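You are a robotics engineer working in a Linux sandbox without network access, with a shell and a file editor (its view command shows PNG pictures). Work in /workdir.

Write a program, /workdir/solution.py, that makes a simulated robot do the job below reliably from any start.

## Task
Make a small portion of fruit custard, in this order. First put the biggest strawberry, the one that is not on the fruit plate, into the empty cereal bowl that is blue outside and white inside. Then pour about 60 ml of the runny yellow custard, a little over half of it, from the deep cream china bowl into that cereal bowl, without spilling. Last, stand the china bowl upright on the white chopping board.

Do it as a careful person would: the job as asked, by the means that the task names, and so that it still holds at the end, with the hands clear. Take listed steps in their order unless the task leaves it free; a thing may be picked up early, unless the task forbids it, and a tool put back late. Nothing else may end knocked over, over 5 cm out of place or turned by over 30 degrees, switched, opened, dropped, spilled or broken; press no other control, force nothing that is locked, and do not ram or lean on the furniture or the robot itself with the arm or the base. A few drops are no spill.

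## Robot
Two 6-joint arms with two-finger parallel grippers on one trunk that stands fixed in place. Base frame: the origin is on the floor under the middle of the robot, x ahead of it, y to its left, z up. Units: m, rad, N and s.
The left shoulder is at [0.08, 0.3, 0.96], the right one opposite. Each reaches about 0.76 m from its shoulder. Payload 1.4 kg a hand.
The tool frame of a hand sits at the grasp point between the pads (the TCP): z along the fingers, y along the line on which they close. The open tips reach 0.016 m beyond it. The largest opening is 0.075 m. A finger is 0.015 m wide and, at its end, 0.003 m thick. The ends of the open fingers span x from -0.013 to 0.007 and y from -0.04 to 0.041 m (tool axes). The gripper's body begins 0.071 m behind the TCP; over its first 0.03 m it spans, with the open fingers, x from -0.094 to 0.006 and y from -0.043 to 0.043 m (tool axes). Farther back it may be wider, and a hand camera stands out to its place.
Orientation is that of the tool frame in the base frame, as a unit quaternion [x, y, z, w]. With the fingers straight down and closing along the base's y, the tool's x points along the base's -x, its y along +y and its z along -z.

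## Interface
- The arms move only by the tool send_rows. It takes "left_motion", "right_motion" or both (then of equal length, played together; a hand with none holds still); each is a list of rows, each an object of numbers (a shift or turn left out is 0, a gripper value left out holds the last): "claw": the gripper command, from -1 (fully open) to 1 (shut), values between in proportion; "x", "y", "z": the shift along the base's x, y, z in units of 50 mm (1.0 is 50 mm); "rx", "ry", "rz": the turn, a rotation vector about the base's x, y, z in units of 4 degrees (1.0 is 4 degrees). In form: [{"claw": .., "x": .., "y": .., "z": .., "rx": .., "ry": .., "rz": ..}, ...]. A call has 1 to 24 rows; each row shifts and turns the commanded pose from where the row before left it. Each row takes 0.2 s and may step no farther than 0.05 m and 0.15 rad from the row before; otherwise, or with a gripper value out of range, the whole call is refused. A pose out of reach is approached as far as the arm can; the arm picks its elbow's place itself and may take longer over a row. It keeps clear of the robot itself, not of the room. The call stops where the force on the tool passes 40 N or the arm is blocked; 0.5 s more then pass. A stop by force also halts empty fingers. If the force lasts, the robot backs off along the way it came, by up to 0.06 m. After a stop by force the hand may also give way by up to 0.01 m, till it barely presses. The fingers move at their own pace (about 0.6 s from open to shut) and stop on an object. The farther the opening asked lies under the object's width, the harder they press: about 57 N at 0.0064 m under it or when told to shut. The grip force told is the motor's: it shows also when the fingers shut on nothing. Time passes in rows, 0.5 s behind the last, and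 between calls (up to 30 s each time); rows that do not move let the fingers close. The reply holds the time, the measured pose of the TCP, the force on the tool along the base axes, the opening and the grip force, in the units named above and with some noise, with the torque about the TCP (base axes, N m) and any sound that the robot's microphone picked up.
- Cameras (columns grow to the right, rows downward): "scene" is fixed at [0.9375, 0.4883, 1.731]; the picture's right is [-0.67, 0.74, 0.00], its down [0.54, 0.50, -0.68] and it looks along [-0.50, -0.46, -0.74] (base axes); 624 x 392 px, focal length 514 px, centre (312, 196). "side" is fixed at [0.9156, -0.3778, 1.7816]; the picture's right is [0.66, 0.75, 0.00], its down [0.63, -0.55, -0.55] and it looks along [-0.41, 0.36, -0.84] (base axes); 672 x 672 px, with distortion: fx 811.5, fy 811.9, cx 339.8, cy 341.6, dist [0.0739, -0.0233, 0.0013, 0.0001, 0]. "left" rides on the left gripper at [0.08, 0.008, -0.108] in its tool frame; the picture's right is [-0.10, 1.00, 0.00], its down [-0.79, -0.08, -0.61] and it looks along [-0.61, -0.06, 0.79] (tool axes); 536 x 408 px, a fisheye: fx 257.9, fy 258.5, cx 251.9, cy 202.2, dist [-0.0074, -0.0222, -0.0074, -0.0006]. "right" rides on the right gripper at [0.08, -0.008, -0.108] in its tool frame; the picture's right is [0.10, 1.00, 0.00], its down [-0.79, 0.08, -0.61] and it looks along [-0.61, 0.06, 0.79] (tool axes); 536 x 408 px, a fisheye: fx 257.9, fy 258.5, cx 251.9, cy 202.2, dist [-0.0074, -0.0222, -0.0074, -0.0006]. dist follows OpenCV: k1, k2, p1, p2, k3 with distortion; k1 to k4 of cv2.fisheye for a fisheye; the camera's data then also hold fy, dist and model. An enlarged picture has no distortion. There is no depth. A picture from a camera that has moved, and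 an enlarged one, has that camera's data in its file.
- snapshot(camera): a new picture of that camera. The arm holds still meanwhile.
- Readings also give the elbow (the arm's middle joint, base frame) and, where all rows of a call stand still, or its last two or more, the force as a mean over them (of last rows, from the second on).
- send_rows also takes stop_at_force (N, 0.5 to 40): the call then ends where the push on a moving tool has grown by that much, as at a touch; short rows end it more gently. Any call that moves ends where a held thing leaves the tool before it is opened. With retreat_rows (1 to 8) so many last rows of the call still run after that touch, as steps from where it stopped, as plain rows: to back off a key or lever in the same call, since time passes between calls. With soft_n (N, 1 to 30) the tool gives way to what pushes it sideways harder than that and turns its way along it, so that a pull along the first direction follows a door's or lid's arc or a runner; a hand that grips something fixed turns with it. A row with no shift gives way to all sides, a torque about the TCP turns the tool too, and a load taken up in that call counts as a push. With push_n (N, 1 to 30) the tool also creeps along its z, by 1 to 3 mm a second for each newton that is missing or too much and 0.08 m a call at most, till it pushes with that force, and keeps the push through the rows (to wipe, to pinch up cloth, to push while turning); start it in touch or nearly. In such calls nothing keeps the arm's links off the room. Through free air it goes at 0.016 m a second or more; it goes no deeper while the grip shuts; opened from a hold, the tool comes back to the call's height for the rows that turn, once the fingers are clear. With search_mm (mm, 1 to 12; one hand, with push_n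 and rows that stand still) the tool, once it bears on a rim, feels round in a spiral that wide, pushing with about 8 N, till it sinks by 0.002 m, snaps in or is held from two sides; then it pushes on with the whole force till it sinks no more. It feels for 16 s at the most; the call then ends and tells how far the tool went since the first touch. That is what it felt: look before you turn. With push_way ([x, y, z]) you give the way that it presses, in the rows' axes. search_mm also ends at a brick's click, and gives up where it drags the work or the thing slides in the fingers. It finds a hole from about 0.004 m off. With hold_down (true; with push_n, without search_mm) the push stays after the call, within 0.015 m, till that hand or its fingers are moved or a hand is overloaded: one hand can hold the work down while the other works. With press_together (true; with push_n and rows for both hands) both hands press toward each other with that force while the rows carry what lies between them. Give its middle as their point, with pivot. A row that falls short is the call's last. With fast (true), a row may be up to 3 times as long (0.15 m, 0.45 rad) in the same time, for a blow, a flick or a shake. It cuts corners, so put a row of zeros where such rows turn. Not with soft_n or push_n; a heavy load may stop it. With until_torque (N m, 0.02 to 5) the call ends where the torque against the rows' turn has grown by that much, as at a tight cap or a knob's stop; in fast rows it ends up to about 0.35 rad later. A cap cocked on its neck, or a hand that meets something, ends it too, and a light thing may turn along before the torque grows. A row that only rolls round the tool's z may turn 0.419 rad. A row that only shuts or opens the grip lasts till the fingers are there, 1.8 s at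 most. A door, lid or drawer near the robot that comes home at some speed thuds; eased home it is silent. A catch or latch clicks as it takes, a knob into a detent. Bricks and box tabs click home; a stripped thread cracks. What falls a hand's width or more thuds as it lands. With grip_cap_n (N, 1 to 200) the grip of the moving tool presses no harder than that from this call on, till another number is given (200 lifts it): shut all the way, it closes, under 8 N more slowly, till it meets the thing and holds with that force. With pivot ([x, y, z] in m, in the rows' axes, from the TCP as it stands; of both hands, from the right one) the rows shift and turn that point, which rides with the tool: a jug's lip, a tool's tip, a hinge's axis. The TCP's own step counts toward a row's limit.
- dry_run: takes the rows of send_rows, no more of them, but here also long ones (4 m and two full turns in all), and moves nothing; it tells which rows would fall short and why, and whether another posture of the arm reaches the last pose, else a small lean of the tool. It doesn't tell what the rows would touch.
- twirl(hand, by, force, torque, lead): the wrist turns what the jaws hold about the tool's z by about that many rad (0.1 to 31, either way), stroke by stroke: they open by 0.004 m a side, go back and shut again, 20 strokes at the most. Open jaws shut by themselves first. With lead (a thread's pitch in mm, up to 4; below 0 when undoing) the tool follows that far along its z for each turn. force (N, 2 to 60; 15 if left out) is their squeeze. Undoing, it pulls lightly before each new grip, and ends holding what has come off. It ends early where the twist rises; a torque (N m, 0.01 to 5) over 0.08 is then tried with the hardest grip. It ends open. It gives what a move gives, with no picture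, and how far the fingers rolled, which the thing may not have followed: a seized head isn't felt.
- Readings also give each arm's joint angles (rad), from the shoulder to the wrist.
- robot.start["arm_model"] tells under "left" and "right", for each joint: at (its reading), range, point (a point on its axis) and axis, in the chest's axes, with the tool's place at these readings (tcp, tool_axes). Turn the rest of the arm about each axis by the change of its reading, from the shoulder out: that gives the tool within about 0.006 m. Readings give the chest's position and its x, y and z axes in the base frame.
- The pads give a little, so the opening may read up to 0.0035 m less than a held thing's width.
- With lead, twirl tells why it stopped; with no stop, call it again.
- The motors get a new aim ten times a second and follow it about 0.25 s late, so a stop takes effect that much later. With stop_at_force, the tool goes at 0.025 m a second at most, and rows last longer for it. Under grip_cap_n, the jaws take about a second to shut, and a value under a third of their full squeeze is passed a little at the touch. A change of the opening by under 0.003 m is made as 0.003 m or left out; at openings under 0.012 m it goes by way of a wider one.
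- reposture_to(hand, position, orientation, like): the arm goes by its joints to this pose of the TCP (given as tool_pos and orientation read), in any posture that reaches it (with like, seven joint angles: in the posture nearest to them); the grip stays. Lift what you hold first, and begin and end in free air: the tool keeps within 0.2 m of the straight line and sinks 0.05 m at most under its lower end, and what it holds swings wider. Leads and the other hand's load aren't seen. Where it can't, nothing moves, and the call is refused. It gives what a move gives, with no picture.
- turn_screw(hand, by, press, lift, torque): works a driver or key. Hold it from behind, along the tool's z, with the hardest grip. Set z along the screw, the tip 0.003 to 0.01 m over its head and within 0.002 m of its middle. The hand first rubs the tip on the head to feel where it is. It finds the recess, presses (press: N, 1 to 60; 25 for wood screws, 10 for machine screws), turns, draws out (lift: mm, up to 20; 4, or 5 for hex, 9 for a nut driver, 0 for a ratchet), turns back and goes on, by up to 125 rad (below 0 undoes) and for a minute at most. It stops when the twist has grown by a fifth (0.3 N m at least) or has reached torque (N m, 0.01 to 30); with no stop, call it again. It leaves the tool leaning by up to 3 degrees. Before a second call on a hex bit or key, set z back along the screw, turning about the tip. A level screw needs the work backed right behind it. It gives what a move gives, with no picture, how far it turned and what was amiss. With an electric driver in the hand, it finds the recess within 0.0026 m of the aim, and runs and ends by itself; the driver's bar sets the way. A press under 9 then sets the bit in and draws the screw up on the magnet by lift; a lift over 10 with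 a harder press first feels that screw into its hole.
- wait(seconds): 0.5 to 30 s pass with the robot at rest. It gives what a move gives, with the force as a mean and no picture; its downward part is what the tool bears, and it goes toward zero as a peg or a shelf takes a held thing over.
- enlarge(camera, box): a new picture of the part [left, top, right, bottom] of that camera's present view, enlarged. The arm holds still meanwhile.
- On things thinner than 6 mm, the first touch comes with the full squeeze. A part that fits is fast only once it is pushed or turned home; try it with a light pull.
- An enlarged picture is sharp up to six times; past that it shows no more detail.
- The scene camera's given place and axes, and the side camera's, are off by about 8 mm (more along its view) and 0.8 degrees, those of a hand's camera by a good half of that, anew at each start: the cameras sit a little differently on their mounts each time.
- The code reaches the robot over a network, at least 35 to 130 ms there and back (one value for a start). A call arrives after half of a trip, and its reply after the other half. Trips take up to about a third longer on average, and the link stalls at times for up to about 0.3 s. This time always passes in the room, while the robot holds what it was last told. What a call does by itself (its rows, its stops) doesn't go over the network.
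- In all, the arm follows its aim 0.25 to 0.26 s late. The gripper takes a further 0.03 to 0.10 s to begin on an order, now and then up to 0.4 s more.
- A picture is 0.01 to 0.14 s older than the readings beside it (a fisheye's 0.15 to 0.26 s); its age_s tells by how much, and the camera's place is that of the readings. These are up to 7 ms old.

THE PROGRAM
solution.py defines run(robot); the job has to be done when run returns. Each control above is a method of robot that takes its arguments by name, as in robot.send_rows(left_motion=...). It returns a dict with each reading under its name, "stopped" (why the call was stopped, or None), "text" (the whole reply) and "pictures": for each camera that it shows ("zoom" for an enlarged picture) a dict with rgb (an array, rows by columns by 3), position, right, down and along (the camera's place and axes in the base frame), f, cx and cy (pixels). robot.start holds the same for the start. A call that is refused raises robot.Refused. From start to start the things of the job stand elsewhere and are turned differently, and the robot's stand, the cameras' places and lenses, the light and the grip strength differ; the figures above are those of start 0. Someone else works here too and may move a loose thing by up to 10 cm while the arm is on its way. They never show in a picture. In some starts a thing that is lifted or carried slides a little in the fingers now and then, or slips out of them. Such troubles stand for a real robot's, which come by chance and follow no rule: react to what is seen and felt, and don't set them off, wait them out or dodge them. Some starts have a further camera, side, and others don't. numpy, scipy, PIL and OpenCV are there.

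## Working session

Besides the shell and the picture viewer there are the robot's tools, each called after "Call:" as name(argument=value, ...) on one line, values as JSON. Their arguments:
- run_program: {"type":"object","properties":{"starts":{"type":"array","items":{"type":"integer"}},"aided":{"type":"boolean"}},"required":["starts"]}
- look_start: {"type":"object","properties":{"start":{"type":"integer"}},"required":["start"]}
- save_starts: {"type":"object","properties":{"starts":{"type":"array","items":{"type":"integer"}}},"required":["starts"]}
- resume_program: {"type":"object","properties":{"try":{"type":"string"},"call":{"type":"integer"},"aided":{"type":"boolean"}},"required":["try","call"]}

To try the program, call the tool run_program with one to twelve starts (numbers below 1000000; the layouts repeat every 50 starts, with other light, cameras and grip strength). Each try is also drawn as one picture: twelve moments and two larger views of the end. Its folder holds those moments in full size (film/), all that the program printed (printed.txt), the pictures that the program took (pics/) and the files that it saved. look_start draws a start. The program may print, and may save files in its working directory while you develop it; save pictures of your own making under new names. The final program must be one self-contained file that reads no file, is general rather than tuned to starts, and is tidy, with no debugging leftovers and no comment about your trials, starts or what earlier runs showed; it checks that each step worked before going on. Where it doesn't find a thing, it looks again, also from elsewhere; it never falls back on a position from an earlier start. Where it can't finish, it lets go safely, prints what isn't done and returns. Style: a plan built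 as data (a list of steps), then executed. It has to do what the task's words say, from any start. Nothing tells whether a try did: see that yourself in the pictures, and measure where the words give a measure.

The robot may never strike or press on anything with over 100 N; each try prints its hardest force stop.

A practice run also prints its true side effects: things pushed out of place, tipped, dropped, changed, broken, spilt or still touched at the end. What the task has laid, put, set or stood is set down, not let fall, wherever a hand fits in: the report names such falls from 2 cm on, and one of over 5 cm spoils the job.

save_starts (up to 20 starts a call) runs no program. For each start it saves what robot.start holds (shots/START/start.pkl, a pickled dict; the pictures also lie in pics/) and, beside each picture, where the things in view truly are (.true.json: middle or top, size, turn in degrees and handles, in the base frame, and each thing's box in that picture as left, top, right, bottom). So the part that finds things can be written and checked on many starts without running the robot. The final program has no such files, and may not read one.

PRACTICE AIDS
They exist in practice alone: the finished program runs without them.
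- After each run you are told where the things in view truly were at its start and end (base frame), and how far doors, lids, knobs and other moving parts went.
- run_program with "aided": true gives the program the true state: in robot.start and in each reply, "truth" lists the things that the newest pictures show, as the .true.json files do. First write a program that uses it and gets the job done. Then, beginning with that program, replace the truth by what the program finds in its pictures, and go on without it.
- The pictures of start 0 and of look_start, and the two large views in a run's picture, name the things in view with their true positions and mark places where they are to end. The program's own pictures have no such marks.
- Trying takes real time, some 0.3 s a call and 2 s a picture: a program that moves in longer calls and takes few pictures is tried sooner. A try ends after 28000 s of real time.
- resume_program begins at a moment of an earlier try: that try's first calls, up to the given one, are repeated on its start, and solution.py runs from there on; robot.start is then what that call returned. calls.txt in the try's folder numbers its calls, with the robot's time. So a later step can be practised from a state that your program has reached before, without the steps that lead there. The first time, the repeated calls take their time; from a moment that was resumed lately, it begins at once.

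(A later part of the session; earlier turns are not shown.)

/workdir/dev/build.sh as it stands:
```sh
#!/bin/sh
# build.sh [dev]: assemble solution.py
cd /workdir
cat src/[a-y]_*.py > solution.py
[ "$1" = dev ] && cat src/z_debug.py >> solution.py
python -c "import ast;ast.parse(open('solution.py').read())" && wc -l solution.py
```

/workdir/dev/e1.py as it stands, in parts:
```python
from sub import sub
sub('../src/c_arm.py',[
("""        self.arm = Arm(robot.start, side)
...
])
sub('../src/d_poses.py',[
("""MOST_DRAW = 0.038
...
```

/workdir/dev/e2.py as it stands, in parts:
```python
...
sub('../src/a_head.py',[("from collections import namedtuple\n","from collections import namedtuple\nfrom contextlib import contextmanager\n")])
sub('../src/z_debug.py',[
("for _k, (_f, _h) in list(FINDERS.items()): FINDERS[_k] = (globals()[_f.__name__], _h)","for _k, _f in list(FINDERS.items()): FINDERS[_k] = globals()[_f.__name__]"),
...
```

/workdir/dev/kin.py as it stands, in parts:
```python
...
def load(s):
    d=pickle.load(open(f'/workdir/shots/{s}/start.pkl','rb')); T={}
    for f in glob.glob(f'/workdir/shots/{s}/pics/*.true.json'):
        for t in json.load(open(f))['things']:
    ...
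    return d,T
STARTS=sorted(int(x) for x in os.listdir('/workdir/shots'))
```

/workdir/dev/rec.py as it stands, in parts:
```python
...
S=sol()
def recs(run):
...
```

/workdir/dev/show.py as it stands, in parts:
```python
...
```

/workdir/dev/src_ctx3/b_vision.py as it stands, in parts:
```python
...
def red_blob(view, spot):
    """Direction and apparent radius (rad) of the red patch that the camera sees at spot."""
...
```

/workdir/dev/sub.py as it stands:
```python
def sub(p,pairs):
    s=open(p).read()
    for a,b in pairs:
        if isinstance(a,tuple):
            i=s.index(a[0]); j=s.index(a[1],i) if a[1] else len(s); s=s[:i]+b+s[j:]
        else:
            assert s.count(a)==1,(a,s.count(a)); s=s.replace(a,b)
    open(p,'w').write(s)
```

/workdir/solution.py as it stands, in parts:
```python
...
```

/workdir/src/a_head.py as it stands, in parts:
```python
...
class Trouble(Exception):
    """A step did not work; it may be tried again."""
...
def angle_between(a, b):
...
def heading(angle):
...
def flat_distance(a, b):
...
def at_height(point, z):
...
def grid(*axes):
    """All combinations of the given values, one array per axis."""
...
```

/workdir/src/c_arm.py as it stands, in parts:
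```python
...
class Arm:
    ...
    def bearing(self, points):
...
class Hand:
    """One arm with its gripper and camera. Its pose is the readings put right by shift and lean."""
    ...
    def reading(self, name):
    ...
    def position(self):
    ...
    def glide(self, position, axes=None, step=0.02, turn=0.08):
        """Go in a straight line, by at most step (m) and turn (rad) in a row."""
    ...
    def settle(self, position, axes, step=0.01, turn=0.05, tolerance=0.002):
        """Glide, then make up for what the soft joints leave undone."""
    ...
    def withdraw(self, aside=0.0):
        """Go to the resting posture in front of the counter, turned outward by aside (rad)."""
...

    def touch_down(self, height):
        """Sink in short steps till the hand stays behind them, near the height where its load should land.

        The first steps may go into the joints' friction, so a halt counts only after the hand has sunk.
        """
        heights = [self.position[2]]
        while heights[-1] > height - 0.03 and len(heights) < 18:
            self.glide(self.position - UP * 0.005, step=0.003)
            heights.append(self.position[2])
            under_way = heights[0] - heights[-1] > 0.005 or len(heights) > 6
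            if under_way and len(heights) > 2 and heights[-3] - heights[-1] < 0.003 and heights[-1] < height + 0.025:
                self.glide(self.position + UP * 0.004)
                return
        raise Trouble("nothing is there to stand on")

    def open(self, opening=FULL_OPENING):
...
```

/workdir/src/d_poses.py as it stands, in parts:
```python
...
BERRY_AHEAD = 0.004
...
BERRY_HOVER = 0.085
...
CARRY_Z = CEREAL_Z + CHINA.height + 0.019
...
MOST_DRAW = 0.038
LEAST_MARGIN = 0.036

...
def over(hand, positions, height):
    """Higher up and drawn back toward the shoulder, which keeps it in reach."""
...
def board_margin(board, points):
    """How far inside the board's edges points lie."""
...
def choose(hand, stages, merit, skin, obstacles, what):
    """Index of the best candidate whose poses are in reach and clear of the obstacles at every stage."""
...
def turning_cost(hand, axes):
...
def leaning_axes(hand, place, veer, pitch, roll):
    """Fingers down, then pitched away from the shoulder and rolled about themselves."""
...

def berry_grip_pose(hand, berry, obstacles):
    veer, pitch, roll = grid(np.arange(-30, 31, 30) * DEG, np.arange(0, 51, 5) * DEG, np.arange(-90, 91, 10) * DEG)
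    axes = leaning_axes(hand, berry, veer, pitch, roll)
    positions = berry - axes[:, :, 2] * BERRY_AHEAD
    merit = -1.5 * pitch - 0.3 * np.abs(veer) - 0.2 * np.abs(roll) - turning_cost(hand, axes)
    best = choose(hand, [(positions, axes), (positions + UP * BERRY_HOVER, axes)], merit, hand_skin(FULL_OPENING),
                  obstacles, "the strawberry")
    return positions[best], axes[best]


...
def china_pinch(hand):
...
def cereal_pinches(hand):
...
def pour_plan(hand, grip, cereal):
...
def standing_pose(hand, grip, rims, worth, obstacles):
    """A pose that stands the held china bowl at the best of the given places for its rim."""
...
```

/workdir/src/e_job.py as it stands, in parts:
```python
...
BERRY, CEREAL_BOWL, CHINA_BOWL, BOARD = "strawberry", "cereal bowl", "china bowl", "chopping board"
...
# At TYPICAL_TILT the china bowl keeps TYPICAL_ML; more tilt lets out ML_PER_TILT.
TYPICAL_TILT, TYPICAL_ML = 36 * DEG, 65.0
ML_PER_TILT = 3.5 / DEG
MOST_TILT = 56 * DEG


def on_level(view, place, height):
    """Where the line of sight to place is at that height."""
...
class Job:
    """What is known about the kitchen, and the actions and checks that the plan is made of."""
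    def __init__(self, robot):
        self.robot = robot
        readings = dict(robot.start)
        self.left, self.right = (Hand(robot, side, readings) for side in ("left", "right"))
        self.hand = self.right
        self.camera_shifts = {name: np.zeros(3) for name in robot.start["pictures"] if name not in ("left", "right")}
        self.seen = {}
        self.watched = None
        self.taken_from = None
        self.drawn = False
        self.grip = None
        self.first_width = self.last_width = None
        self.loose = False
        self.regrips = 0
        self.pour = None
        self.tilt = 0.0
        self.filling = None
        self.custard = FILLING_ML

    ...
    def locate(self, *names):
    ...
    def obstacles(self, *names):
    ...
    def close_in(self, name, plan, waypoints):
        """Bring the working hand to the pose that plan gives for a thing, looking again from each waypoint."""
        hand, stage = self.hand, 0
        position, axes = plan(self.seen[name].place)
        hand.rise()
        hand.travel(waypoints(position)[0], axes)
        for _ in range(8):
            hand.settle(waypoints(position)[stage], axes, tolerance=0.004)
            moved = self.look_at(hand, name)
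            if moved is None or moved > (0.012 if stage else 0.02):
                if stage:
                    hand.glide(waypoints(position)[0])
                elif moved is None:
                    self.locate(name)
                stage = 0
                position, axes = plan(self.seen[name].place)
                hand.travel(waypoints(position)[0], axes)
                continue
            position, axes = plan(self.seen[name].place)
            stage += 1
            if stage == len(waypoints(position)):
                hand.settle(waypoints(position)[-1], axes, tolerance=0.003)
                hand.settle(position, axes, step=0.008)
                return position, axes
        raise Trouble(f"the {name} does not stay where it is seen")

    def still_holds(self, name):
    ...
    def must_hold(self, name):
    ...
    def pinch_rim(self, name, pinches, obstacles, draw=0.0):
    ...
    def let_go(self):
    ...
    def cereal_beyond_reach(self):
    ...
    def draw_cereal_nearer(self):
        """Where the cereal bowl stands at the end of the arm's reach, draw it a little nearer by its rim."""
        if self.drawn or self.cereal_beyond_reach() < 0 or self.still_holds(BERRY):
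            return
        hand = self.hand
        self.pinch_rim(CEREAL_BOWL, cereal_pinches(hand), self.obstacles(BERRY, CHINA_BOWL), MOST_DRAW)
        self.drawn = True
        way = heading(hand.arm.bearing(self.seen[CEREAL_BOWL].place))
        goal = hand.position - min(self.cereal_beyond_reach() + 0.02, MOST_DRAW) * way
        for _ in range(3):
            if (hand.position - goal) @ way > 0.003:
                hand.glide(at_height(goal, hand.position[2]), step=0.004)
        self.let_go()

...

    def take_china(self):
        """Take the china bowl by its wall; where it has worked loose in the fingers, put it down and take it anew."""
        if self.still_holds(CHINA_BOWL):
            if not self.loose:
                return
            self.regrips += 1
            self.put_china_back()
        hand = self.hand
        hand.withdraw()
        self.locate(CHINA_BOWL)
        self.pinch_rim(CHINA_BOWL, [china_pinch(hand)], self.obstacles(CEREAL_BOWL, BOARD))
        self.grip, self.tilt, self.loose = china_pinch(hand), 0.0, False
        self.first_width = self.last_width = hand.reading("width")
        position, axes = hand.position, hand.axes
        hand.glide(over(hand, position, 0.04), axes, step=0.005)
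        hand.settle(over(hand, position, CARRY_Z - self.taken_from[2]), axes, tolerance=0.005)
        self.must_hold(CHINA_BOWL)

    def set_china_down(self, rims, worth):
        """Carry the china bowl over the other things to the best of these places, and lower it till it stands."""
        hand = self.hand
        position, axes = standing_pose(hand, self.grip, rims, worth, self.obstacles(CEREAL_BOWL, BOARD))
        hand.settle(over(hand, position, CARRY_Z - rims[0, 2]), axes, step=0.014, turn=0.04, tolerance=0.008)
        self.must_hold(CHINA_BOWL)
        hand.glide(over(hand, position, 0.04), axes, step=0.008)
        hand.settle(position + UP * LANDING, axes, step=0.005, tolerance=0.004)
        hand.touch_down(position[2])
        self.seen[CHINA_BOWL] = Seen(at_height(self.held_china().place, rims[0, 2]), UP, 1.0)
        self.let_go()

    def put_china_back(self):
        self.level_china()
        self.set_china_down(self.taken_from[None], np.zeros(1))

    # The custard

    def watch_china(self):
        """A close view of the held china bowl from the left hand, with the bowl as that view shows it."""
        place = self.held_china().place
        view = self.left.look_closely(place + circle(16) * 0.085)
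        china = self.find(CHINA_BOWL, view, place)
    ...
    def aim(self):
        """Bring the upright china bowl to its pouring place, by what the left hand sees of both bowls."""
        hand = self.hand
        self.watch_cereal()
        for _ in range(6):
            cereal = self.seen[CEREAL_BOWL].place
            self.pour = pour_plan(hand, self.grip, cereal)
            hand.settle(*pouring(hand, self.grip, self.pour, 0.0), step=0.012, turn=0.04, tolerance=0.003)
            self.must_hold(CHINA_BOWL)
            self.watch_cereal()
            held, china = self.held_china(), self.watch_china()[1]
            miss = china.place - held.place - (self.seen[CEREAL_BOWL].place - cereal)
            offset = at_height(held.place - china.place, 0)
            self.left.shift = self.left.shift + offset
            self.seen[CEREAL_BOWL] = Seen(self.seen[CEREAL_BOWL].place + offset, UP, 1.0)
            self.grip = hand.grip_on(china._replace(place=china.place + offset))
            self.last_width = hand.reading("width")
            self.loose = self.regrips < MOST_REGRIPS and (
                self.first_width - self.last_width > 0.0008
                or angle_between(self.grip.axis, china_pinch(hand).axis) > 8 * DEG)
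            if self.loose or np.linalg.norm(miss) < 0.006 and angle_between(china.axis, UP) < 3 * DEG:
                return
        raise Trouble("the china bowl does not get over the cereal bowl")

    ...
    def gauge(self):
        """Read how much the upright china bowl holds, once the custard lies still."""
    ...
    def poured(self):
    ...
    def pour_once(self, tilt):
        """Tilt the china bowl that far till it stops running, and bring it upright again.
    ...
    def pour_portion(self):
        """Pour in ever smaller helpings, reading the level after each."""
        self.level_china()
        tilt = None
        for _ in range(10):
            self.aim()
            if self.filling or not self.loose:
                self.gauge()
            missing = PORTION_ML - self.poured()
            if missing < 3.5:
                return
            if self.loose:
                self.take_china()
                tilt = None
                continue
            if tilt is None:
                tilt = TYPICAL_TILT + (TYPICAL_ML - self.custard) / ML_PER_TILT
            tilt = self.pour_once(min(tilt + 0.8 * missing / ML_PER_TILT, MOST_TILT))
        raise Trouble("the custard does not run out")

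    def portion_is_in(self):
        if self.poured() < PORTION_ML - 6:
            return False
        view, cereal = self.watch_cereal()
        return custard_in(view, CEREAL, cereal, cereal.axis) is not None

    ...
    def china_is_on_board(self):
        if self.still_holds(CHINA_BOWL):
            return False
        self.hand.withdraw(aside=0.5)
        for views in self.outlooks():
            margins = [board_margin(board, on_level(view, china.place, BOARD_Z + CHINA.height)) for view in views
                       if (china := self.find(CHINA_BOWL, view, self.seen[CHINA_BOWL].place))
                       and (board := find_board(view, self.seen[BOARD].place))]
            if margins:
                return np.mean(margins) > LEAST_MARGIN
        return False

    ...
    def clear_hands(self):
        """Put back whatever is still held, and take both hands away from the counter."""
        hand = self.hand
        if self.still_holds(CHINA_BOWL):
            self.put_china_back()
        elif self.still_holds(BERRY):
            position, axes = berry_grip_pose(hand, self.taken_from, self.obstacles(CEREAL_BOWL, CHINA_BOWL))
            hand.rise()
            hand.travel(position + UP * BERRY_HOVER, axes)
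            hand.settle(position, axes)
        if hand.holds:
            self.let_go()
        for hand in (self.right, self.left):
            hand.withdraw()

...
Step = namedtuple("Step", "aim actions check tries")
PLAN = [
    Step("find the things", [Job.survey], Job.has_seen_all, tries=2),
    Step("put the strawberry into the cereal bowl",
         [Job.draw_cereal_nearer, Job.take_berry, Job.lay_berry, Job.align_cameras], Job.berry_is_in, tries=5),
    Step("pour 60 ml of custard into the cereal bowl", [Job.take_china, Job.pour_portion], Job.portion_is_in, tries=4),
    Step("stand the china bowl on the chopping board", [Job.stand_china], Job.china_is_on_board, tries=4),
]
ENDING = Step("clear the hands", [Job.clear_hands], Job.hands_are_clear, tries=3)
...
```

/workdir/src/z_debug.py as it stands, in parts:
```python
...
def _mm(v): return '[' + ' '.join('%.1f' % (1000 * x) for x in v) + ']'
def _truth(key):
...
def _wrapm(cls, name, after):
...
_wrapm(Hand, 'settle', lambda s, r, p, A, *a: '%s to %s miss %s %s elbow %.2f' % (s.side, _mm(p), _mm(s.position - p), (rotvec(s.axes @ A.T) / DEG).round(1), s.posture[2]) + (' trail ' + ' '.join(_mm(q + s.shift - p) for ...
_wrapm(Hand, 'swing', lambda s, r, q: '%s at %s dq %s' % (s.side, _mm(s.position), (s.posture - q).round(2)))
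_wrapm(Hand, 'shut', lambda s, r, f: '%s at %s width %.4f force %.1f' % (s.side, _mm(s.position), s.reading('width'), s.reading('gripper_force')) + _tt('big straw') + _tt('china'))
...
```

```bash
cd /workdir; grep -h WIDTH runs/01[5-7]*/log.txt | awk '$6>0.024 && $6<0.045 && $8>0.024 && $8<0.045' | cut -c1-70 | head; cd dev; cat > e3.py <<'E'
from sub import sub
sub('../src/c_arm.py',[
("    def touch_down(self, height):",'''    def lift(self, height):
        """Raise a load straight up, bit by bit, since the soft joints drift while they take up its weight."""
        goal, axes = self.position + UP * height, self.axes
        for _ in range(10):
            self.glide(at_height(goal, self.position[2] + 0.012), axes, step=0.004)
            if self.position[2] > goal[2]:
                return
        raise Trouble(f"the {self.side} hand does not lift its load")

    def touch_down(self, height):'''),
])
sub('../src/e_job.py',[
("        hand.glide(over(hand, position, 0.04), axes, step=0.005)\n","        hand.lift(0.015)\n"),
])
E
python e3.py; cat > exp_force.py <<'E'

def _exp(job):
    global RIM_GRIP_N
    hand = job.hand; home = None
    for k, F in enumerate([60, 15, 30] * 3):
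        RIM_GRIP_N = F
        try:
            hand.withdraw(); job.locate(CHINA_BOWL)
            job.pinch_rim(CHINA_BOWL, [china_pinch(hand)], job.obstacles(CEREAL_BOWL, BOARD)); job.grip = china_pinch(hand)
            if home is None: home = job.taken_from
            w = hand.reading('width'); o = 'F %d (%.0f) w %.1f' % (F, hand.reading('gripper_force'), 1000 * w); t0 = _S['t']; c0 = _truth('china')[0]
            hand.lift(0.015); o += ' drag %s tilt %s |' % (_mm(_truth('china')[0] - c0), _truth('china')[1])
            for i in range(24):
                if abs(hand.reading('width') - w) > 0.00025:
                    w = hand.reading('width'); o += ' @%.0f w %.1f tilt %s;' % (_S['t'] - t0, 1000 * w, _truth('china')[1])
                    if w < 0.0048 or _truth('china')[1] > 9: break
                hand.glide(hand.position + np.array([0, 0.04 * (-1) ** i, 0]), step=0.006)
            print(o, 'end %.0f s tilt %s' % (_S['t'] - t0, _truth('china')[1]))
            p, A = standing_pose(hand, job.grip, home[None], np.zeros(1), [])
            hand.settle(p + UP * LANDING, A, step=0.005, tolerance=0.004); hand.touch_down(p[2]); job.let_go()
        except Trouble as t: print(o, t); hand.open()
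PLAN[1:] = [Step('exp', [_exp], lambda j: True, 1)]
E
./build.sh dev; cat exp_force.py >> ../solution.py
```

```text
  60.2    WIDTH call 50 send_rows 0.0362 -> 0.0359 [0.4551, -0.004, 0.
  27.5    WIDTH call 22 send_rows 0.0372 -> 0.0351 [0.4767, -0.0212, 0
 116.0    WIDTH call 93 send_rows 0.0353 -> 0.0384 [0.3644, -0.3007, 1
 224.9    WIDTH call 196 send_rows 0.0353 -> 0.0384 [0.3635, -0.3006, 
 279.4    WIDTH call 241 send_rows 0.0353 -> 0.0384 [0.3627, -0.302, 1
 116.8    WIDTH call 88 send_rows 0.0347 -> 0.0377 [0.3655, -0.3024, 1
1491 solution.py
```

Call:
run_program(starts=[6,9,8,2], aided=true)

```text
start 6: the program ran to its end; ended at 746 s after 513 calls; force stops 0; side effects: none; picture: runs/020_start6/film.png
truly, at the start (base frame, m): big strawberry middle [0.463, 0.025, 0.918], turned 98.0 degrees; cereal bowl middle [0.662, -0.04, 0.934], turned -101.0 degrees; deep china bowl middle [0.581, -0.257, 0.926], turned 147.0 degrees; chopping board top [0.553, 0.35, 0.912], turned -178.0 degrees; chopping board middle [0.553, 0.35, 0.906], turned -178.0 degrees; top counter drawer middle [0.682, -0.2, 0.771], slid to 0.0 (shut 0.0, open 0.475); spoon middle [0.732, -0.265, 0.909], turned 85.0 degrees; second counter drawer middle [0.682, -0.2, 0.629], slid to 0.0 (shut 0.0, open 0.475); baking cupboard door middle [0.484, 0.413, 0.506], turned to 0.0 degrees (shut 0.0, open 108.0)
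truly, at the end (base frame, m): big strawberry middle [0.463, 0.025, 0.918], turned 98.0 degrees; cereal bowl middle [0.662, -0.04, 0.934], turned -101.0 degrees; deep china bowl middle [0.584, -0.257, 0.926], turned 153.0 degrees; chopping board top [0.553, 0.35, 0.912], turned -178.0 degrees; chopping board middle [0.553, 0.35, 0.906], turned -178.0 degrees; spoon middle [0.732, -0.265, 0.909], turned 85.0 degrees; top counter drawer middle [0.682, -0.2, 0.771], slid to 0.0 (shut 0.0, open 0.475)
truly, parts that move: top counter drawer slides from 0 (shut) to 475 (open) mm: 0 at the start, 0 to 0 on the way, 0 at the end; second counter drawer slides from 0 (shut) to 475 (open) mm: 0 at the start, 0 to 0 on the way, 0 at the end; baking cupboard door turns from 0 (shut) to 108 (open) degrees: 0 at the start, 0 to 0 on the way, 0 at the end
F 60 (54) w 7.2 drag [7.0 0.0 7.0] tilt 4 | @5 w 5.7 tilt 4; end 52 s tilt 3
F 15 (18) w 8.0 drag [1.0 -1.0 18.0] tilt 2 | end 54 s tilt 3
F 30 (44) w 7.2 drag [0.0 -1.0 16.0] tilt 3 | @13 w 6.8 tilt 6; @18 w 6.5 tilt 7; @22 w 6.1 tilt 10; end 22 s tilt 10
F 60 (54) w 7.2 drag [-1.0 0.0 21.0] tilt 4 | @36 w 6.5 tilt 8; end 54 s tilt 7
F 15 (25) w 7.2 drag [-2.0 -1.0 16.0] tilt 2 | end 54 s tilt 3
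F 30 (42) w 7.2 drag [1.0 -1.0 21.0] tilt 2 | @36 w 6.8 tilt 5; @52 w 6.5 tilt 10; end 52 s tilt 10
F 60 (54) w 7.2 drag [0.0 -2.0 17.0] tilt 3 | end 54 s tilt 4
F 15 (39) w 7.6 drag [1.0 -2.0 18.0] tilt 3 | @20 w 7.2 tilt 4; end 54 s tilt 4
F 30 (39) w 7.2 drag [1.0 -1.0 21.0] tilt 4 | end 54 s tilt 5
Done, with about 0 ml of custard poured.

start 9: the program ran to its end; ended at 770 s after 508 calls; force stops 0; side effects: none; picture: runs/020_start9/film.png
truly, at the start (base frame, m): big strawberry middle [0.514, -0.128, 0.918], turned 7.0 degrees; cereal bowl middle [0.691, -0.077, 0.934], turned 180.0 degrees; deep china bowl middle [0.625, -0.37, 0.926], turned -96.0 degrees; chopping board top [0.607, 0.276, 0.912], turned -89.0 degrees; chopping board middle [0.607, 0.276, 0.906], turned -89.0 degrees; top counter drawer middle [0.682, -0.3, 0.771], slid to 0.0 (shut 0.0, open 0.475); spoon middle [0.732, -0.365, 0.909], turned 85.0 degrees; kitchen scale tare button middle [0.758, 0.239, 0.919], slid to -0.0 (shut 0.0, open 0.002); second counter drawer middle [0.682, -0.3, 0.629], slid to 0.0 (shut 0.0, open 0.475); baking cupboard door middle [0.484, 0.313, 0.506], turned to 0.0 degrees (shut 0.0, open 108.0); glass sugar bowl middle [0.82, -0.238, 0.926], turned -90.0 degrees; kitchen scale middle [0.84, 0.3, 0.909], turned -86.0 degrees
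truly, at the end (base frame, m): big strawberry middle [0.514, -0.128, 0.918], turned 7.0 degrees; cereal bowl middle [0.691, -0.077, 0.934], turned 180.0 degrees; deep china bowl middle [0.636, -0.371, 0.926], turned -60.0 degrees; chopping board top [0.607, 0.276, 0.912], turned -89.0 degrees; chopping board middle [0.607, 0.276, 0.906], turned -89.0 degrees; spoon middle [0.732, -0.365, 0.909], turned 85.0 degrees; kitchen scale tare button middle [0.758, 0.239, 0.919], slid to -0.0 (shut 0.0, open 0.002); top counter drawer middle [0.682, -0.3, 0.771], slid to 0.0 (shut 0.0, open 0.475)
truly, parts that move: top counter drawer slides from 0 (shut) to 475 (open) mm: 0 at the start, 0 to 0 on the way, 0 at the end; kitchen scale tare button slides from 0 (shut) to 2 (open) mm: -0 at the start, -0 to -0 on the way, -0 at the end; second counter drawer slides from 0 (shut) to 475 (open) mm: 0 at the start, 0 to 0 on the way, 0 at the end; baking cupboard door turns from 0 (shut) to 108 (open) degrees: 0 at the start, 0 to 0 on the way, 0 at the end
F 60 (60) w 7.4 drag [8.0 -2.0 20.0] tilt 8 | @7 w 6.0 tilt 8; @19 w 5.7 tilt 7; end 55 s tilt 8
F 15 (41) w 7.8 drag [-2.0 0.0 16.0] tilt 3 | @48 w 6.9 tilt 7; end 56 s tilt 7
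F 30 (47) w 7.0 drag [0.0 -1.0 17.0] tilt 2 | the right arm was stopped: stopped in row 6 (right hand): the held thing left the tool; the commanded pose is now the measured one
F 60 (60) w 6.5 drag [-1.0 -1.0 15.0] tilt 4 | @17 w 5.9 tilt 6; @25 w 5.5 tilt 9; @54 w 5.2 tilt 12; end 54 s tilt 12
F 15 (10) w 9.2 drag [2.0 -1.0 21.0] tilt 4 | @7 w 8.5 tilt 4; end 56 s tilt 5
F 30 (35) w 7.8 drag [-1.0 0.0 17.0] tilt 2 | @38 w 7.4 tilt 4; end 56 s tilt 3
F 60 (60) w 6.5 drag [9.0 0.0 19.0] tilt 5 | @8 w 5.2 tilt 5; end 57 s tilt 5
F 15 (47) w 6.9 drag [-2.0 1.0 13.0] tilt 2 | @34 w 6.5 tilt 5; end 56 s tilt 5
F 30 (43) w 6.7 drag [-1.0 1.0 14.0] tilt 3 | @10 w 5.9 tilt 6; end 56 s tilt 6
Done, with about 0 ml of custard poured.

start 8: the program ran to its end; ended at 774 s after 522 calls; force stops 0; side effects: none; picture: runs/020_start8/film.png
truly, at the start (base frame, m): big strawberry middle [0.414, -0.075, 0.918], turned 47.0 degrees; cereal bowl middle [0.625, -0.105, 0.934], turned 89.0 degrees; deep china bowl middle [0.559, -0.3, 0.926], turned -102.0 degrees; chopping board top [0.509, 0.219, 0.912], turned 96.0 degrees; chopping board middle [0.509, 0.219, 0.906], turned 96.0 degrees; top counter drawer middle [0.632, -0.25, 0.771], slid to 0.0 (shut 0.0, open 0.475); spoon middle [0.682, -0.315, 0.909], turned 85.0 degrees; kitchen scale tare button middle [0.708, 0.289, 0.919], slid to -0.0 (shut 0.0, open 0.002); baking cupboard door middle [0.434, 0.363, 0.506], turned to 0.0 degrees (shut 0.0, open 108.0); second counter drawer middle [0.632, -0.25, 0.629], slid to 0.0 (shut 0.0, open 0.475)
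truly, at the end (base frame, m): big strawberry middle [0.414, -0.075, 0.918], turned 47.0 degrees; cereal bowl middle [0.625, -0.105, 0.934], turned 89.0 degrees; deep china bowl middle [0.559, -0.301, 0.926], turned -111.0 degrees; chopping board top [0.509, 0.219, 0.912], turned 96.0 degrees; chopping board middle [0.509, 0.219, 0.906], turned 96.0 degrees; spoon middle [0.682, -0.315, 0.909], turned 85.0 degrees; top counter drawer middle [0.632, -0.25, 0.771], slid to 0.0 (shut 0.0, open 0.475); kitchen scale tare button middle [0.708, 0.289, 0.919], slid to -0.0 (shut 0.0, open 0.002)
truly, parts that move: top counter drawer slides from 0 (shut) to 475 (open) mm: 0 at the start, 0 to 0 on the way, 0 at the end; kitchen scale tare button slides from 0 (shut) to 2 (open) mm: -0 at the start, -0 to -0 on the way, -0 at the end; baking cupboard door turns from 0 (shut) to 108 (open) degrees: 0 at the start, 0 to 0 on the way, 0 at the end; second counter drawer slides from 0 (shut) to 475 (open) mm: 0 at the start, 0 to 0 on the way, 0 at the end
F 60 (51) w 6.8 drag [1.0 -1.0 17.0] tilt 3 | end 54 s tilt 4
F 15 (17) w 7.9 drag [0.0 -1.0 19.0] tilt 3 | end 54 s tilt 4
F 30 (36) w 6.8 drag [-1.0 -1.0 15.0] tilt 2 | end 54 s tilt 3
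F 60 (51) w 7.0 drag [2.0 -1.0 26.0] tilt 2 | end 54 s tilt 3
F 15 (17) w 7.7 drag [0.0 -1.0 17.0] tilt 2 | end 54 s tilt 3
F 30 (28) w 7.4 drag [0.0 -1.0 17.0] tilt 2 | end 54 s tilt 3
F 60 (50) w 7.6 drag [0.0 0.0 15.0] tilt 3 | end 54 s tilt 3
F 15 (10) w 7.7 drag [2.0 -1.0 18.0] tilt 2 | end 54 s tilt 2
F 30 (39) w 7.4 drag [0.0 0.0 16.0] tilt 2 | end 54 s tilt 3
Done, with about 0 ml of custard poured.

start 2: the program ran to its end; ended at 781 s after 505 calls; force stops 0; side effects: none; picture: runs/020_start2/film.png
truly, at the start (base frame, m): big strawberry middle [0.556, -0.012, 0.918], turned 117.0 degrees; cereal bowl middle [0.707, -0.028, 0.934], turned -98.0 degrees; deep china bowl middle [0.557, -0.237, 0.926], turned -50.0 degrees; chopping board top [0.615, 0.234, 0.912], turned -81.0 degrees; chopping board middle [0.615, 0.234, 0.906], turned -81.0 degrees; top counter drawer middle [0.732, -0.25, 0.771], slid to 0.0 (shut 0.0, open 0.475); spoon middle [0.782, -0.315, 0.909], turned 85.0 degrees; baking cupboard door middle [0.534, 0.363, 0.506], turned to 0.0 degrees (shut 0.0, open 108.0); kitchen scale tare button middle [0.808, 0.289, 0.919], slid to -0.0 (shut 0.0, open 0.002); second counter drawer middle [0.732, -0.25, 0.629], slid to 0.0 (shut 0.0, open 0.475)
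truly, at the end (base frame, m): big strawberry middle [0.556, -0.012, 0.918], turned 117.0 degrees; cereal bowl middle [0.707, -0.028, 0.934], turned -98.0 degrees; deep china bowl middle [0.559, -0.241, 0.926], turned -60.0 degrees; chopping board top [0.615, 0.234, 0.912], turned -81.0 degrees; chopping board middle [0.615, 0.234, 0.906], turned -81.0 degrees; spoon middle [0.782, -0.315, 0.909], turned 85.0 degrees
truly, parts that move: top counter drawer slides from 0 (shut) to 475 (open) mm: 0 at the start, 0 to 0 on the way, 0 at the end; baking cupboard door turns from 0 (shut) to 108 (open) degrees: 0 at the start, 0 to 0 on the way, 0 at the end; kitchen scale tare button slides from 0 (shut) to 2 (open) mm: -0 at the start, -0 to -0 on the way, -0 at the end; second counter drawer slides from 0 (shut) to 475 (open) mm: 0 at the start, 0 to 0 on the way, 0 at the end
F 60 (53) w 7.4 drag [-1.0 -1.0 14.0] tilt 4 | end 55 s tilt 5
F 15 (35) w 7.4 drag [1.0 -2.0 16.0] tilt 4 | end 55 s tilt 5
F 30 (31) w 7.4 drag [0.0 0.0 18.0] tilt 5 | end 55 s tilt 5
F 60 (54) w 6.7 drag [0.0 -1.0 17.0] tilt 4 | end 55 s tilt 5
F 15 (23) w 7.0 drag [-1.0 -2.0 15.0] tilt 3 | end 55 s tilt 4
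F 30 (32) w 6.9 drag [0.0 -1.0 17.0] tilt 4 | end 55 s tilt 5
F 60 (53) w 6.2 drag [-2.0 -1.0 15.0] tilt 4 | end 55 s tilt 5
F 15 (30) w 7.2 drag [0.0 -2.0 16.0] tilt 2 | end 55 s tilt 3
F 30 (41) w 7.0 drag [1.0 -2.0 15.0] tilt 3 | @35 w 6.7 tilt 4; end 55 s tilt 4
Done, with about 0 ml of custard poured.
```

```bash
cd /workdir; dev/build.sh dev
for s in 14 9; do echo == $s; awk '$1<27' runs/017_start$s/log.txt | grep -E "find_berry|berry_grip|settle|shut|MOVED|level_by" | cut -c1-190; done
```

```text
1491 solution.py
== 14
   0.0      find_berry 001_scene [475.5 -13.5 917.1] tilt 0.0 sup 1.00 err [8.5 13.5 -0.9] truetilt 0
   0.0      find_berry 002_side [463.8 -30.4 918.3] tilt 0.0 sup 1.00 err [-3.2 -3.4 0.3] truetilt 0
   3.1     berry_grip_pose [468.6 -23.0 921.1] pitch 25 roll 16 rel [-1.4 -0.9 3.6]
   8.8   settle (calls 6-6) right to [468.6 -23.0 1006.1] miss [1.5 -0.0 3.5] [ 0.3 -0.6 -0.2] elbow 0.88
   8.8      find_berry 007_right [469.5 -25.8 914.3] tilt 0.0 sup 1.00 err [2.5 1.2 -3.7] truetilt 0
   8.8   level_by (calls 8-7) right lean [0. 0. 0.] shift [0.0 0.0 3.2]
   8.8     berry_grip_pose [468.1 -26.7 921.1] pitch 25 roll 16 rel [-1.4 -0.9 3.6]
  12.4   settle (calls 8-10) right to [468.1 -26.7 961.1] miss [-0.6 0.3 -1.2] [ 0.   0.1 -0. ] elbow 1.17 trail [1.1 2.5 -8.4] [-0.9 0.2 -6.9]
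  12.4      find_berry 011_right [474.7 -28.7 916.1] tilt 0.0 sup 1.00 err [7.7 -1.7 -1.9] truetilt 0
  12.4   level_by (calls 12-11) right lean [-0.  0.  0.] shift [0.0 0.0 4.6]
  12.4     berry_grip_pose [473.3 -29.6 921.1] pitch 25 roll 16 rel [-1.4 -0.9 3.6]
  15.7   settle (calls 12-15) right to [473.3 -29.6 961.1] miss [0.9 0.1 1.8] [ 0.2 -0.2  0. ] elbow 1.14 trail [-0.4 1.5 4.8] [-1.1 -0.1 5.8] [0.5 0.0 3.2]
  21.4   settle (calls 16-20) right to [473.3 -29.6 921.1] miss [0.2 0.3 9.3] [ 0.3 -0.6 -0. ] elbow 1.29 trail [0.1 0.0 11.6] [0.1 0.1 10.8] [0.1 -0.1 10.3] [0.0 0.4 9.8]
  25.0    MOVED big straw [-1.0 -18.0 0.0] call 21 send_rows hand [0.4712, -0.0428, 0.9202]
  25.0   shut (calls 21-21) right at [471.2 -42.8 924.8] width 0.0372 force 3.3 TRUE big straw [466.0 -45.0 918.0] tilt 2 TRUE china [544.0 -352.0 926.0] tilt 0
== 9
   0.0      find_berry 001_scene [506.1 -148.6 917.2] tilt 0.0 sup 1.00 err [-7.9 -20.6 -0.8] truetilt 0
   0.0      find_berry 002_side [512.5 -132.9 916.2] tilt 0.0 sup 1.00 err [-1.5 -4.9 -1.8] truetilt 0
   2.9     berry_grip_pose [507.6 -141.6 921.1] pitch 25 roll 0 rel [-1.6 -0.6 3.6]
   8.0   settle (calls 6-6) right to [507.6 -141.6 1006.1] miss [-0.0 0.5 -0.4] [ 0.  0. -0.] elbow 0.95
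   8.0      find_berry 007_right [516.4 -140.6 911.6] tilt 0.0 sup 1.00 err [2.4 -12.6 -6.4] truetilt 0
   8.0   level_by (calls 8-7) right lean [0. 0. 0.] shift [0.0 0.0 5.9]
   8.0     berry_grip_pose [514.8 -141.2 921.1] pitch 25 roll 0 rel [-1.6 -0.6 3.6]
  10.9   settle (calls 8-9) right to [514.8 -141.2 961.1] miss [2.3 1.4 -0.1] [ 0.  -0.2 -0.1] elbow 1.15
  10.9      find_berry 010_right [519.3 -136.2 915.3] tilt 0.0 sup 1.00 err [5.3 -8.2 -2.7] truetilt 0
  10.9   level_by (calls 11-10) right lean [-0.  0. -0.] shift [0.0 0.0 8.1]
  10.9     berry_grip_pose [517.7 -136.8 921.1] pitch 25 roll 0 rel [-1.6 -0.6 3.6]
  13.6   settle (calls 11-13) right to [517.7 -136.8 961.1] miss [0.9 -0.0 1.8] [ 0.   0.  -0.1] elbow 1.13 trail [-1.5 -1.4 -4.9] [-1.5 -1.4 -4.5]
  18.7   settle (calls 14-18) right to [517.7 -136.8 921.1] miss [0.6 -0.3 3.4] [ 0.1 -0.5 -0. ] elbow 1.30 trail [0.4 0.6 4.2] [0.7 -0.3 3.8] [0.5 0.7 3.9] [0.5 -0.0 3.6]
  23.2    MOVED big straw [1.0 -10.0 0.0] call 19 send_rows hand [0.5203, -0.1387, 0.915]
  23.2   shut (calls 19-19) right at [520.3 -138.7 923.1] width 0.0343 force 8.1 TRUE big straw [515.0 -138.0 918.0] tilt 1 TRUE china [625.0 -370.0 926.0] tilt 0
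```

```bash
cd /workdir/dev; cat > t24.py <<'E'
from rec import *
import os
for d in sorted(glob.glob('/workdir/runs/01[5-7]_*')):
    run=os.path.basename(d); o=[]
    R=recs(run)
    for r in R:
        if r['f']=='find_berry' and 'right' in r['pic']['tag'] and r['out'] and r['truth'][0] is not None:
            v=r['view'](); b=S.red_blob(v,np.array(r['out'][0])); ray,rad=b
            bs=S.BERRY_RADIUS/np.sin(rad); t=r['truth'][0]
            o.append('%.0f/%.0f h%.0f'%(1000*bs,1000*np.linalg.norm(t-v.position),1000*(S.BERRY_Z-v.position[2])/ray[2]))
    sh=[l.split('shift')[1].split()[-1].strip(']') for l in open(d+'/log.txt') if 'level_by' in l and 'right' in l]
    print(run,o,sh[:7])
E
python t24.py
```

```text
015_start1 ['200/204 h207', '169/170 h170'] []
015_start3 ['180/189 h191', '159/164 h165'] []
015_start4 ['195/205 h207', '157/160 h159'] []
016_start11 ['183/190 h188', '158/165 h163'] ['3.5', '1.8', '0.1', '-1.5', '3.1', '2.6', '3.3']
016_start2 ['186/178 h172', '162/154 h150'] ['-22.2', '-23.8', '-19.3', '-15.1', '-22.5', '-20.6', '-20.6']
016_start26 ['167/177 h176', '145/150 h142'] ['-1.1', '4.7', '1.9', '2.7', '1.8', '4.2', '5.1']
016_start5 ['202/207 h210', '165/167 h169'] ['-2.6', '-4.2', '-11.7', '-15.8', '-14.7']
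016_start6 ['194/193 h184', '169/169 h161'] ['2.9', '4.2', '9.9', '12.7', '12.6', '12.5']
016_start7 ['190/200 h194', '167/176 h166'] ['-1.2', '-0.9', '14.5', '23.2', '22.0']
017_start10 ['190/196 h188', '203/209 h201', '173/175 h167'] ['0.7', '1.2', '3.3', '17.2', '22.5', '23.8']
017_start11 ['183/190 h188', '158/166 h164'] ['1.8', '0.2', '-1.7', '3.4', '2.9', '1.1', '-1.3']
017_start12 ['201/208 h208', '164/170 h170'] ['-2.0', '-4.2', '-5.3', '-5.9', '-6.9']
017_start13 ['199/197 h187', '178/177 h165'] ['4.1', '8.5', '12.1', '17.0', '16.3']
017_start14 ['216/200 h201', '175/165 h169'] ['3.2', '4.6', '-3.7', '-2.9', '-2.2']
017_start6 ['192/194 h187', '168/167 h157'] ['0.7', '1.1', '9.7', '13.1', '12.6', '12.7', '12.8']
017_start8 ['212/216 h216', '174/172 h172'] ['-1.4', '-1.2', '-3.4', '-3.9', '-2.7']
017_start9 ['205/193 h189', '160/155 h154'] ['5.9', '8.1', '4.0', '7.1', '7.0', '7.0', '7.2']
```

```bash
cd /workdir/dev; cat > t25.py <<'E'
from rec import *
from kin import load
import os
for d in sorted(glob.glob('/workdir/runs/'+sys.argv[1]+'*')):
    run=os.path.basename(d); R=recs(run); s=int(run.split('start')[1]); o=[]
    for a,b in zip(R,R[1:]):
        if a['f']=='find_china' and b['f']=='find_board' and a['pic']['tag']==b['pic']['tag'] and a['out'] and b['out'] and a['args'] and a['args'][0] is not None and a['truth'][0] is not None:
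            v=a['view'](); B=S.Seen(*b['out']); p=v.position+(a['out'][0]-v.position)*(0.963-v.position[2])/(a['out'][0][2]-v.position[2])
            T=load(s%50)[1]['chopping board']; TB=S.Seen(np.array(T['centre']),S.heading(T['yaw']*S.DEG),1)
            o.append('%s m %.0f true %.0f relerr %s'%(a['pic']['tag'],1000*S.board_margin(B,p),1000*S.board_margin(TB,a['truth'][0]),(1000*((p-B.place)-(a['truth'][0]-TB.place))[:2]).round()))
    print(run,'; '.join(o))
E
python t25.py 017; grep -h "align_cam\|standing_pose" ../runs/017_start{8,9,13}/log.txt | cut -c1-120
```

```text
017_start10 183_scene m 88 true 88 relerr [-1.  1.]; 184_side m 84 true 88 relerr [ 1. -4.]
017_start11 158_scene m 56 true 52 relerr [-1.  4.]; 159_side m 49 true 52 relerr [ 1. -3.]
017_start12 149_scene m 83 true 82 relerr [-4.  1.]; 150_side m 81 true 82 relerr [-1. -1.]
017_start13 153_scene m 77 true 76 relerr [-2.  1.]; 154_side m 71 true 76 relerr [ 1. -5.]
017_start14 152_scene m 85 true 84 relerr [-0. -1.]; 153_side m 82 true 84 relerr [-0. -3.]
017_start6 364_side m 70 true 71 relerr [-1. -1.]
017_start8 148_side m 82 true 81 relerr [-2. -1.]
017_start9 260_scene m 39 true 41 relerr [-4. -2.]; 261_side m 32 true 41 relerr [-6. -1.]; 308_scene m 86 true 88 relerr [-2. -2.]; 309_side m 81 true 88 relerr [-7. -7.]
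 159.0     standing_pose [543.5 110.3 954.0] pitch 57 roll 16 rel 
  88.7     standing_pose [594.5 -402.8 945.2] pitch 52 roll 16 rel 
 202.0     standing_pose [555.5 -417.3 945.2] pitch 53 roll 16 rel 
 311.1     standing_pose [563.7 121.9 955.5] pitch 58 roll 16 rel 
 370.9     standing_pose [585.4 262.3 947.0] pitch 58 roll -19 rel 
 157.9     standing_pose [563.5 104.6 957.9] pitch 56 roll 15 rel 
```

```bash
cd /workdir/dev; cat > e4.py <<'E'
from sub import sub
sub('../src/c_arm.py',[
(("    def lift(self, height):","    def touch_down(self, height):"),'''    def come_down(self, position, axes):
        """Settle on a pose from above; where something holds the hand up just short of it, ease off and stay there."""
        self.glide(position, axes, step=0.008, turn=0.05)
        short = self.position[2] - position[2]
        if short > 0.002:
            self.glide(position, axes)
            if self.position[2] - position[2] > 0.7 * short:
                self.glide(self.position + UP * (2 * short + 0.004))
                if short > 0.018:
                    raise Trouble(f"something is in the way of the {self.side} hand")
                position = position + UP * (short + 0.001)
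        if np.linalg.norm(position - self.position) > 0.002:
            self.settle(position, axes, tolerance=0.003)

'''),
])
sub('../src/d_poses.py',[
("LEAST_MARGIN = 0.036","LEAST_MARGIN = 0.042"),
(("def berry_grip_pose(","    best = choose(hand, [(positions, axes), (positions + UP * BERRY_HOVER"),'''def berry_grip_pose(hand, berry, obstacles):
    """A pose round the strawberry that has both fingertips about equally high over the counter."""
    veer, pitch, roll = grid(np.arange(-60, 61, 10) * DEG, np.arange(10, 56, 5) * DEG, np.arange(-20, 21, 10) * DEG)
    axes = leaning_axes(hand, berry, veer, pitch, roll)
    positions = berry - axes[:, :, 2] * BERRY_AHEAD
    merit = -1.5 * pitch - 0.3 * np.abs(veer) - 8 * np.abs(axes[:, 2, 1]) - turning_cost(hand, axes)
'''),
])
sub('../src/e_job.py',[
("TYPICAL_TILT, TYPICAL_ML = 36 * DEG, 65.0","TYPICAL_TILT, TYPICAL_ML = 36 * DEG, 60.0"),
("                hand.settle(position, axes, step=0.008)\n","                hand.come_down(position, axes)\n"),
("            hand.settle(position, axes)\n        if hand.holds:","            hand.come_down(position, axes)\n        if hand.holds:"),
("        self.drawn = False\n","        self.drawn_to = None\n"),
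(("        if self.drawn or self.cereal_beyond_reach() < 0","        for _ in range(3):\n            if (hand.position - goal)"),'''        hand, place = self.hand, self.seen[CEREAL_BOWL].place
        already_drawn = self.drawn_to is not None and flat_distance(place, self.drawn_to) < 0.045
        if hand.holds or already_drawn or self.cereal_beyond_reach() < 0:
            return
        self.pinch_rim(CEREAL_BOWL, cereal_pinches(hand), self.obstacles(BERRY, CHINA_BOWL), MOST_DRAW)
        way = heading(hand.arm.bearing(self.taken_from))
        draw = -min(self.cereal_beyond_reach() + 0.02, MOST_DRAW) * way
        goal, self.drawn_to = hand.position + draw, self.taken_from + draw
        self.seen[CEREAL_BOWL] = Seen(self.drawn_to, UP, 1.0)
'''),
(("    def take_china(self):","    def set_china_down("),'''    def take_china(self):
        if self.still_holds(CHINA_BOWL):
            return
        hand = self.hand
        hand.withdraw()
        self.locate(CHINA_BOWL)
        self.pinch_rim(CHINA_BOWL, [china_pinch(hand)], self.obstacles(CEREAL_BOWL, BOARD))
        self.grip, self.tilt, self.loose = china_pinch(hand), 0.0, False
        self.first_width = self.last_width = hand.reading("width")
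        position, axes = hand.position, hand.axes
        self.lift_china()
        hand.settle(over(hand, position, CARRY_Z - self.taken_from[2]), axes, tolerance=0.005)
        self.must_hold(CHINA_BOWL)

    def lift_china(self):
        """Raise the bowl bit by bit, which keeps the soft joints from dragging it as they take up its weight."""
        hand = self.hand
        position, axes = hand.position, hand.axes
        for _ in range(10):
            hand.glide(at_height(position, hand.position[2] + 0.012), axes, step=0.004)
            if hand.reading("width") > self.first_width + 0.0012:
                break
            if hand.position[2] > position[2] + 0.012:
                return
        hand.settle(position, axes, step=0.004, tolerance=0.004)
        self.let_go()
        raise Trouble("the grip on the china bowl gives way")

'''),
('''        self.set_china_down(self.taken_from[None], np.zeros(1))
''','''        self.set_china_down(self.taken_from[None], np.zeros(1))

    def put_loose_china_back(self):
        """A bowl that has slid far in the fingers is put down, to be taken anew."""
        if self.loose and self.still_holds(CHINA_BOWL):
            self.regrips += 1
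            self.put_china_back()
'''),
("""            self.pour = pour_plan(hand, self.grip, cereal)
""","""            try:
                self.pour = pour_plan(hand, self.grip, cereal)
            except OutOfReach:
                self.loose = True
                raise
"""),
("""                self.first_width - self.last_width > 0.0008
                or angle_between(self.grip.axis, china_pinch(hand).axis) > 8 * DEG)""",
"""                self.last_width < min(0.0054, self.first_width - 0.0008)
                or angle_between(self.grip.axis, china_pinch(hand).axis) > 14 * DEG)"""),
(("        for _ in range(10):\n            self.aim()","    def portion_is_in"),'''        for _ in range(8):
            self.aim()
            if self.filling or not self.loose:
                self.gauge()
            if self.poured() > PORTION_ML - NEAR_ENOUGH_ML:
                return
            if self.loose:
                raise Trouble("the china bowl has slid too far in the fingers")
            if tilt is None:
                tilt = TYPICAL_TILT + (TYPICAL_ML - self.custard) / ML_PER_TILT
            helping = PORTION_ML - self.poured() - AFTERFLOW_ML
            tilt = self.pour_once(min(tilt + helping / ML_PER_TILT, MOST_TILT))
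        raise Trouble("the custard does not run out")

'''),
("Pour in ever smaller helpings, reading the level after each.","Pour a little less than is missing and read the level, till it is near enough."),
("        if self.poured() < PORTION_ML - 6:","        if self.poured() <= PORTION_ML - NEAR_ENOUGH_ML:"),
("MOST_TILT = 56 * DEG\n","MOST_TILT = 56 * DEG\nAFTERFLOW_ML = 2.5\nNEAR_ENOUGH_ML = 4.5\n"),
("np.mean(margins) > LEAST_MARGIN","np.mean(margins) > LEAST_MARGIN - 0.006"),
("""    Step("pour 60 ml of custard into the cereal bowl", [Job.take_china, Job.pour_portion], Job.portion_is_in, tries=4),
""","""    Step("pour 60 ml of custard into the cereal bowl",
         [Job.put_loose_china_back, Job.draw_cereal_nearer, Job.take_china, Job.pour_portion], Job.portion_is_in, tries=7),
"""),
])
sub('../src/z_debug.py',[
("_wrapm(Hand, 'swing'","_wrapm(Hand, 'come_down', lambda s, r, p, A: 'miss %s' % _mm(s.position - p))\n_wrapm(Hand, 'swing'"),
])
E
python e4.py; ./build.sh dev; cat > t26.py <<'E'
from rec import *
from kin import load,STARTS
from multiprocessing import Pool
class R:
    def __init__(s,d): s.start=d
def one(s):
    d,T=load(s); h=S.Hand(R(d),'right',dict(d)); P=lambda n,z: S.at_height(T[n]['centre'],z)
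    berry,cer,chi=P('big strawberry',S.BERRY_Z),P('cereal bowl',S.CEREAL_Z),P('deep china bowl',S.CHINA_Z); B=S.bowl_obstacle
    R_=S.flat_distance(cer,S.SHOULDERS[1])
    if R_>S.EASY_REACH: cer=cer-min(R_-S.EASY_REACH+0.02,S.MOST_DRAW)*S.heading(h.arm.bearing(cer))
    try: p,A=S.berry_grip_pose(h,berry,[B(S.CEREAL,cer),B(S.CHINA,chi)])
    except S.Trouble: return '%d NONE'%s
    return '%d:p%.0f r%.0f v%.0f'%(s,S.angle_between(A[:,2],-S.UP)/S.DEG,np.arcsin(A[2,1])/S.DEG,(np.arctan2(A[1,2],A[0,2])-h.arm.bearing(berry))/S.DEG)
if __name__=='__main__': print(', '.join(Pool(2).map(one,STARTS)))
E
python t26.py
```

```text
1521 solution.py
0:p20 r0 v-0, 1:p20 r0 v0, 2:p45 r0 v-10, 3:p25 r0 v-0, 4:p20 r0 v0, 5:p15 r0 v0, 6:p35 r0 v0, 7:p15 r0 v0, 8:p15 r0 v0, 9:p25 r0 v0, 10:p15 r0 v0, 11:p30 r0 v0, 12:p10 r0 v0, 13:p40 r0 v0, 14:p25 r0 v0, 15:p40 r0 v-0, 16:p20 r0 v0, 17:p15 r0 v0, 18:p40 r0 v0, 19:p20 r0 v0, 20:p35 r0 v0, 21:p15 r0 v0, 22:p10 r0 v-0, 23:p25 r0 v-0, 24:p15 r0 v-50, 25:p40 r0 v-30, 26:p45 r0 v-20, 27:p25 r0 v0, 28:p10 r0 v0, 29:p10 r0 v-20, 30:p20 r0 v-0, 31:p15 r0 v-20, 33:p30 r0 v-0, 34:p50 r-8 v-40, 35:p15 r0 v-0, 36:p25 r0 v-20, 37:p45 r0 v0, 38:p30 r0 v0, 39:p20 r0 v-0
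```

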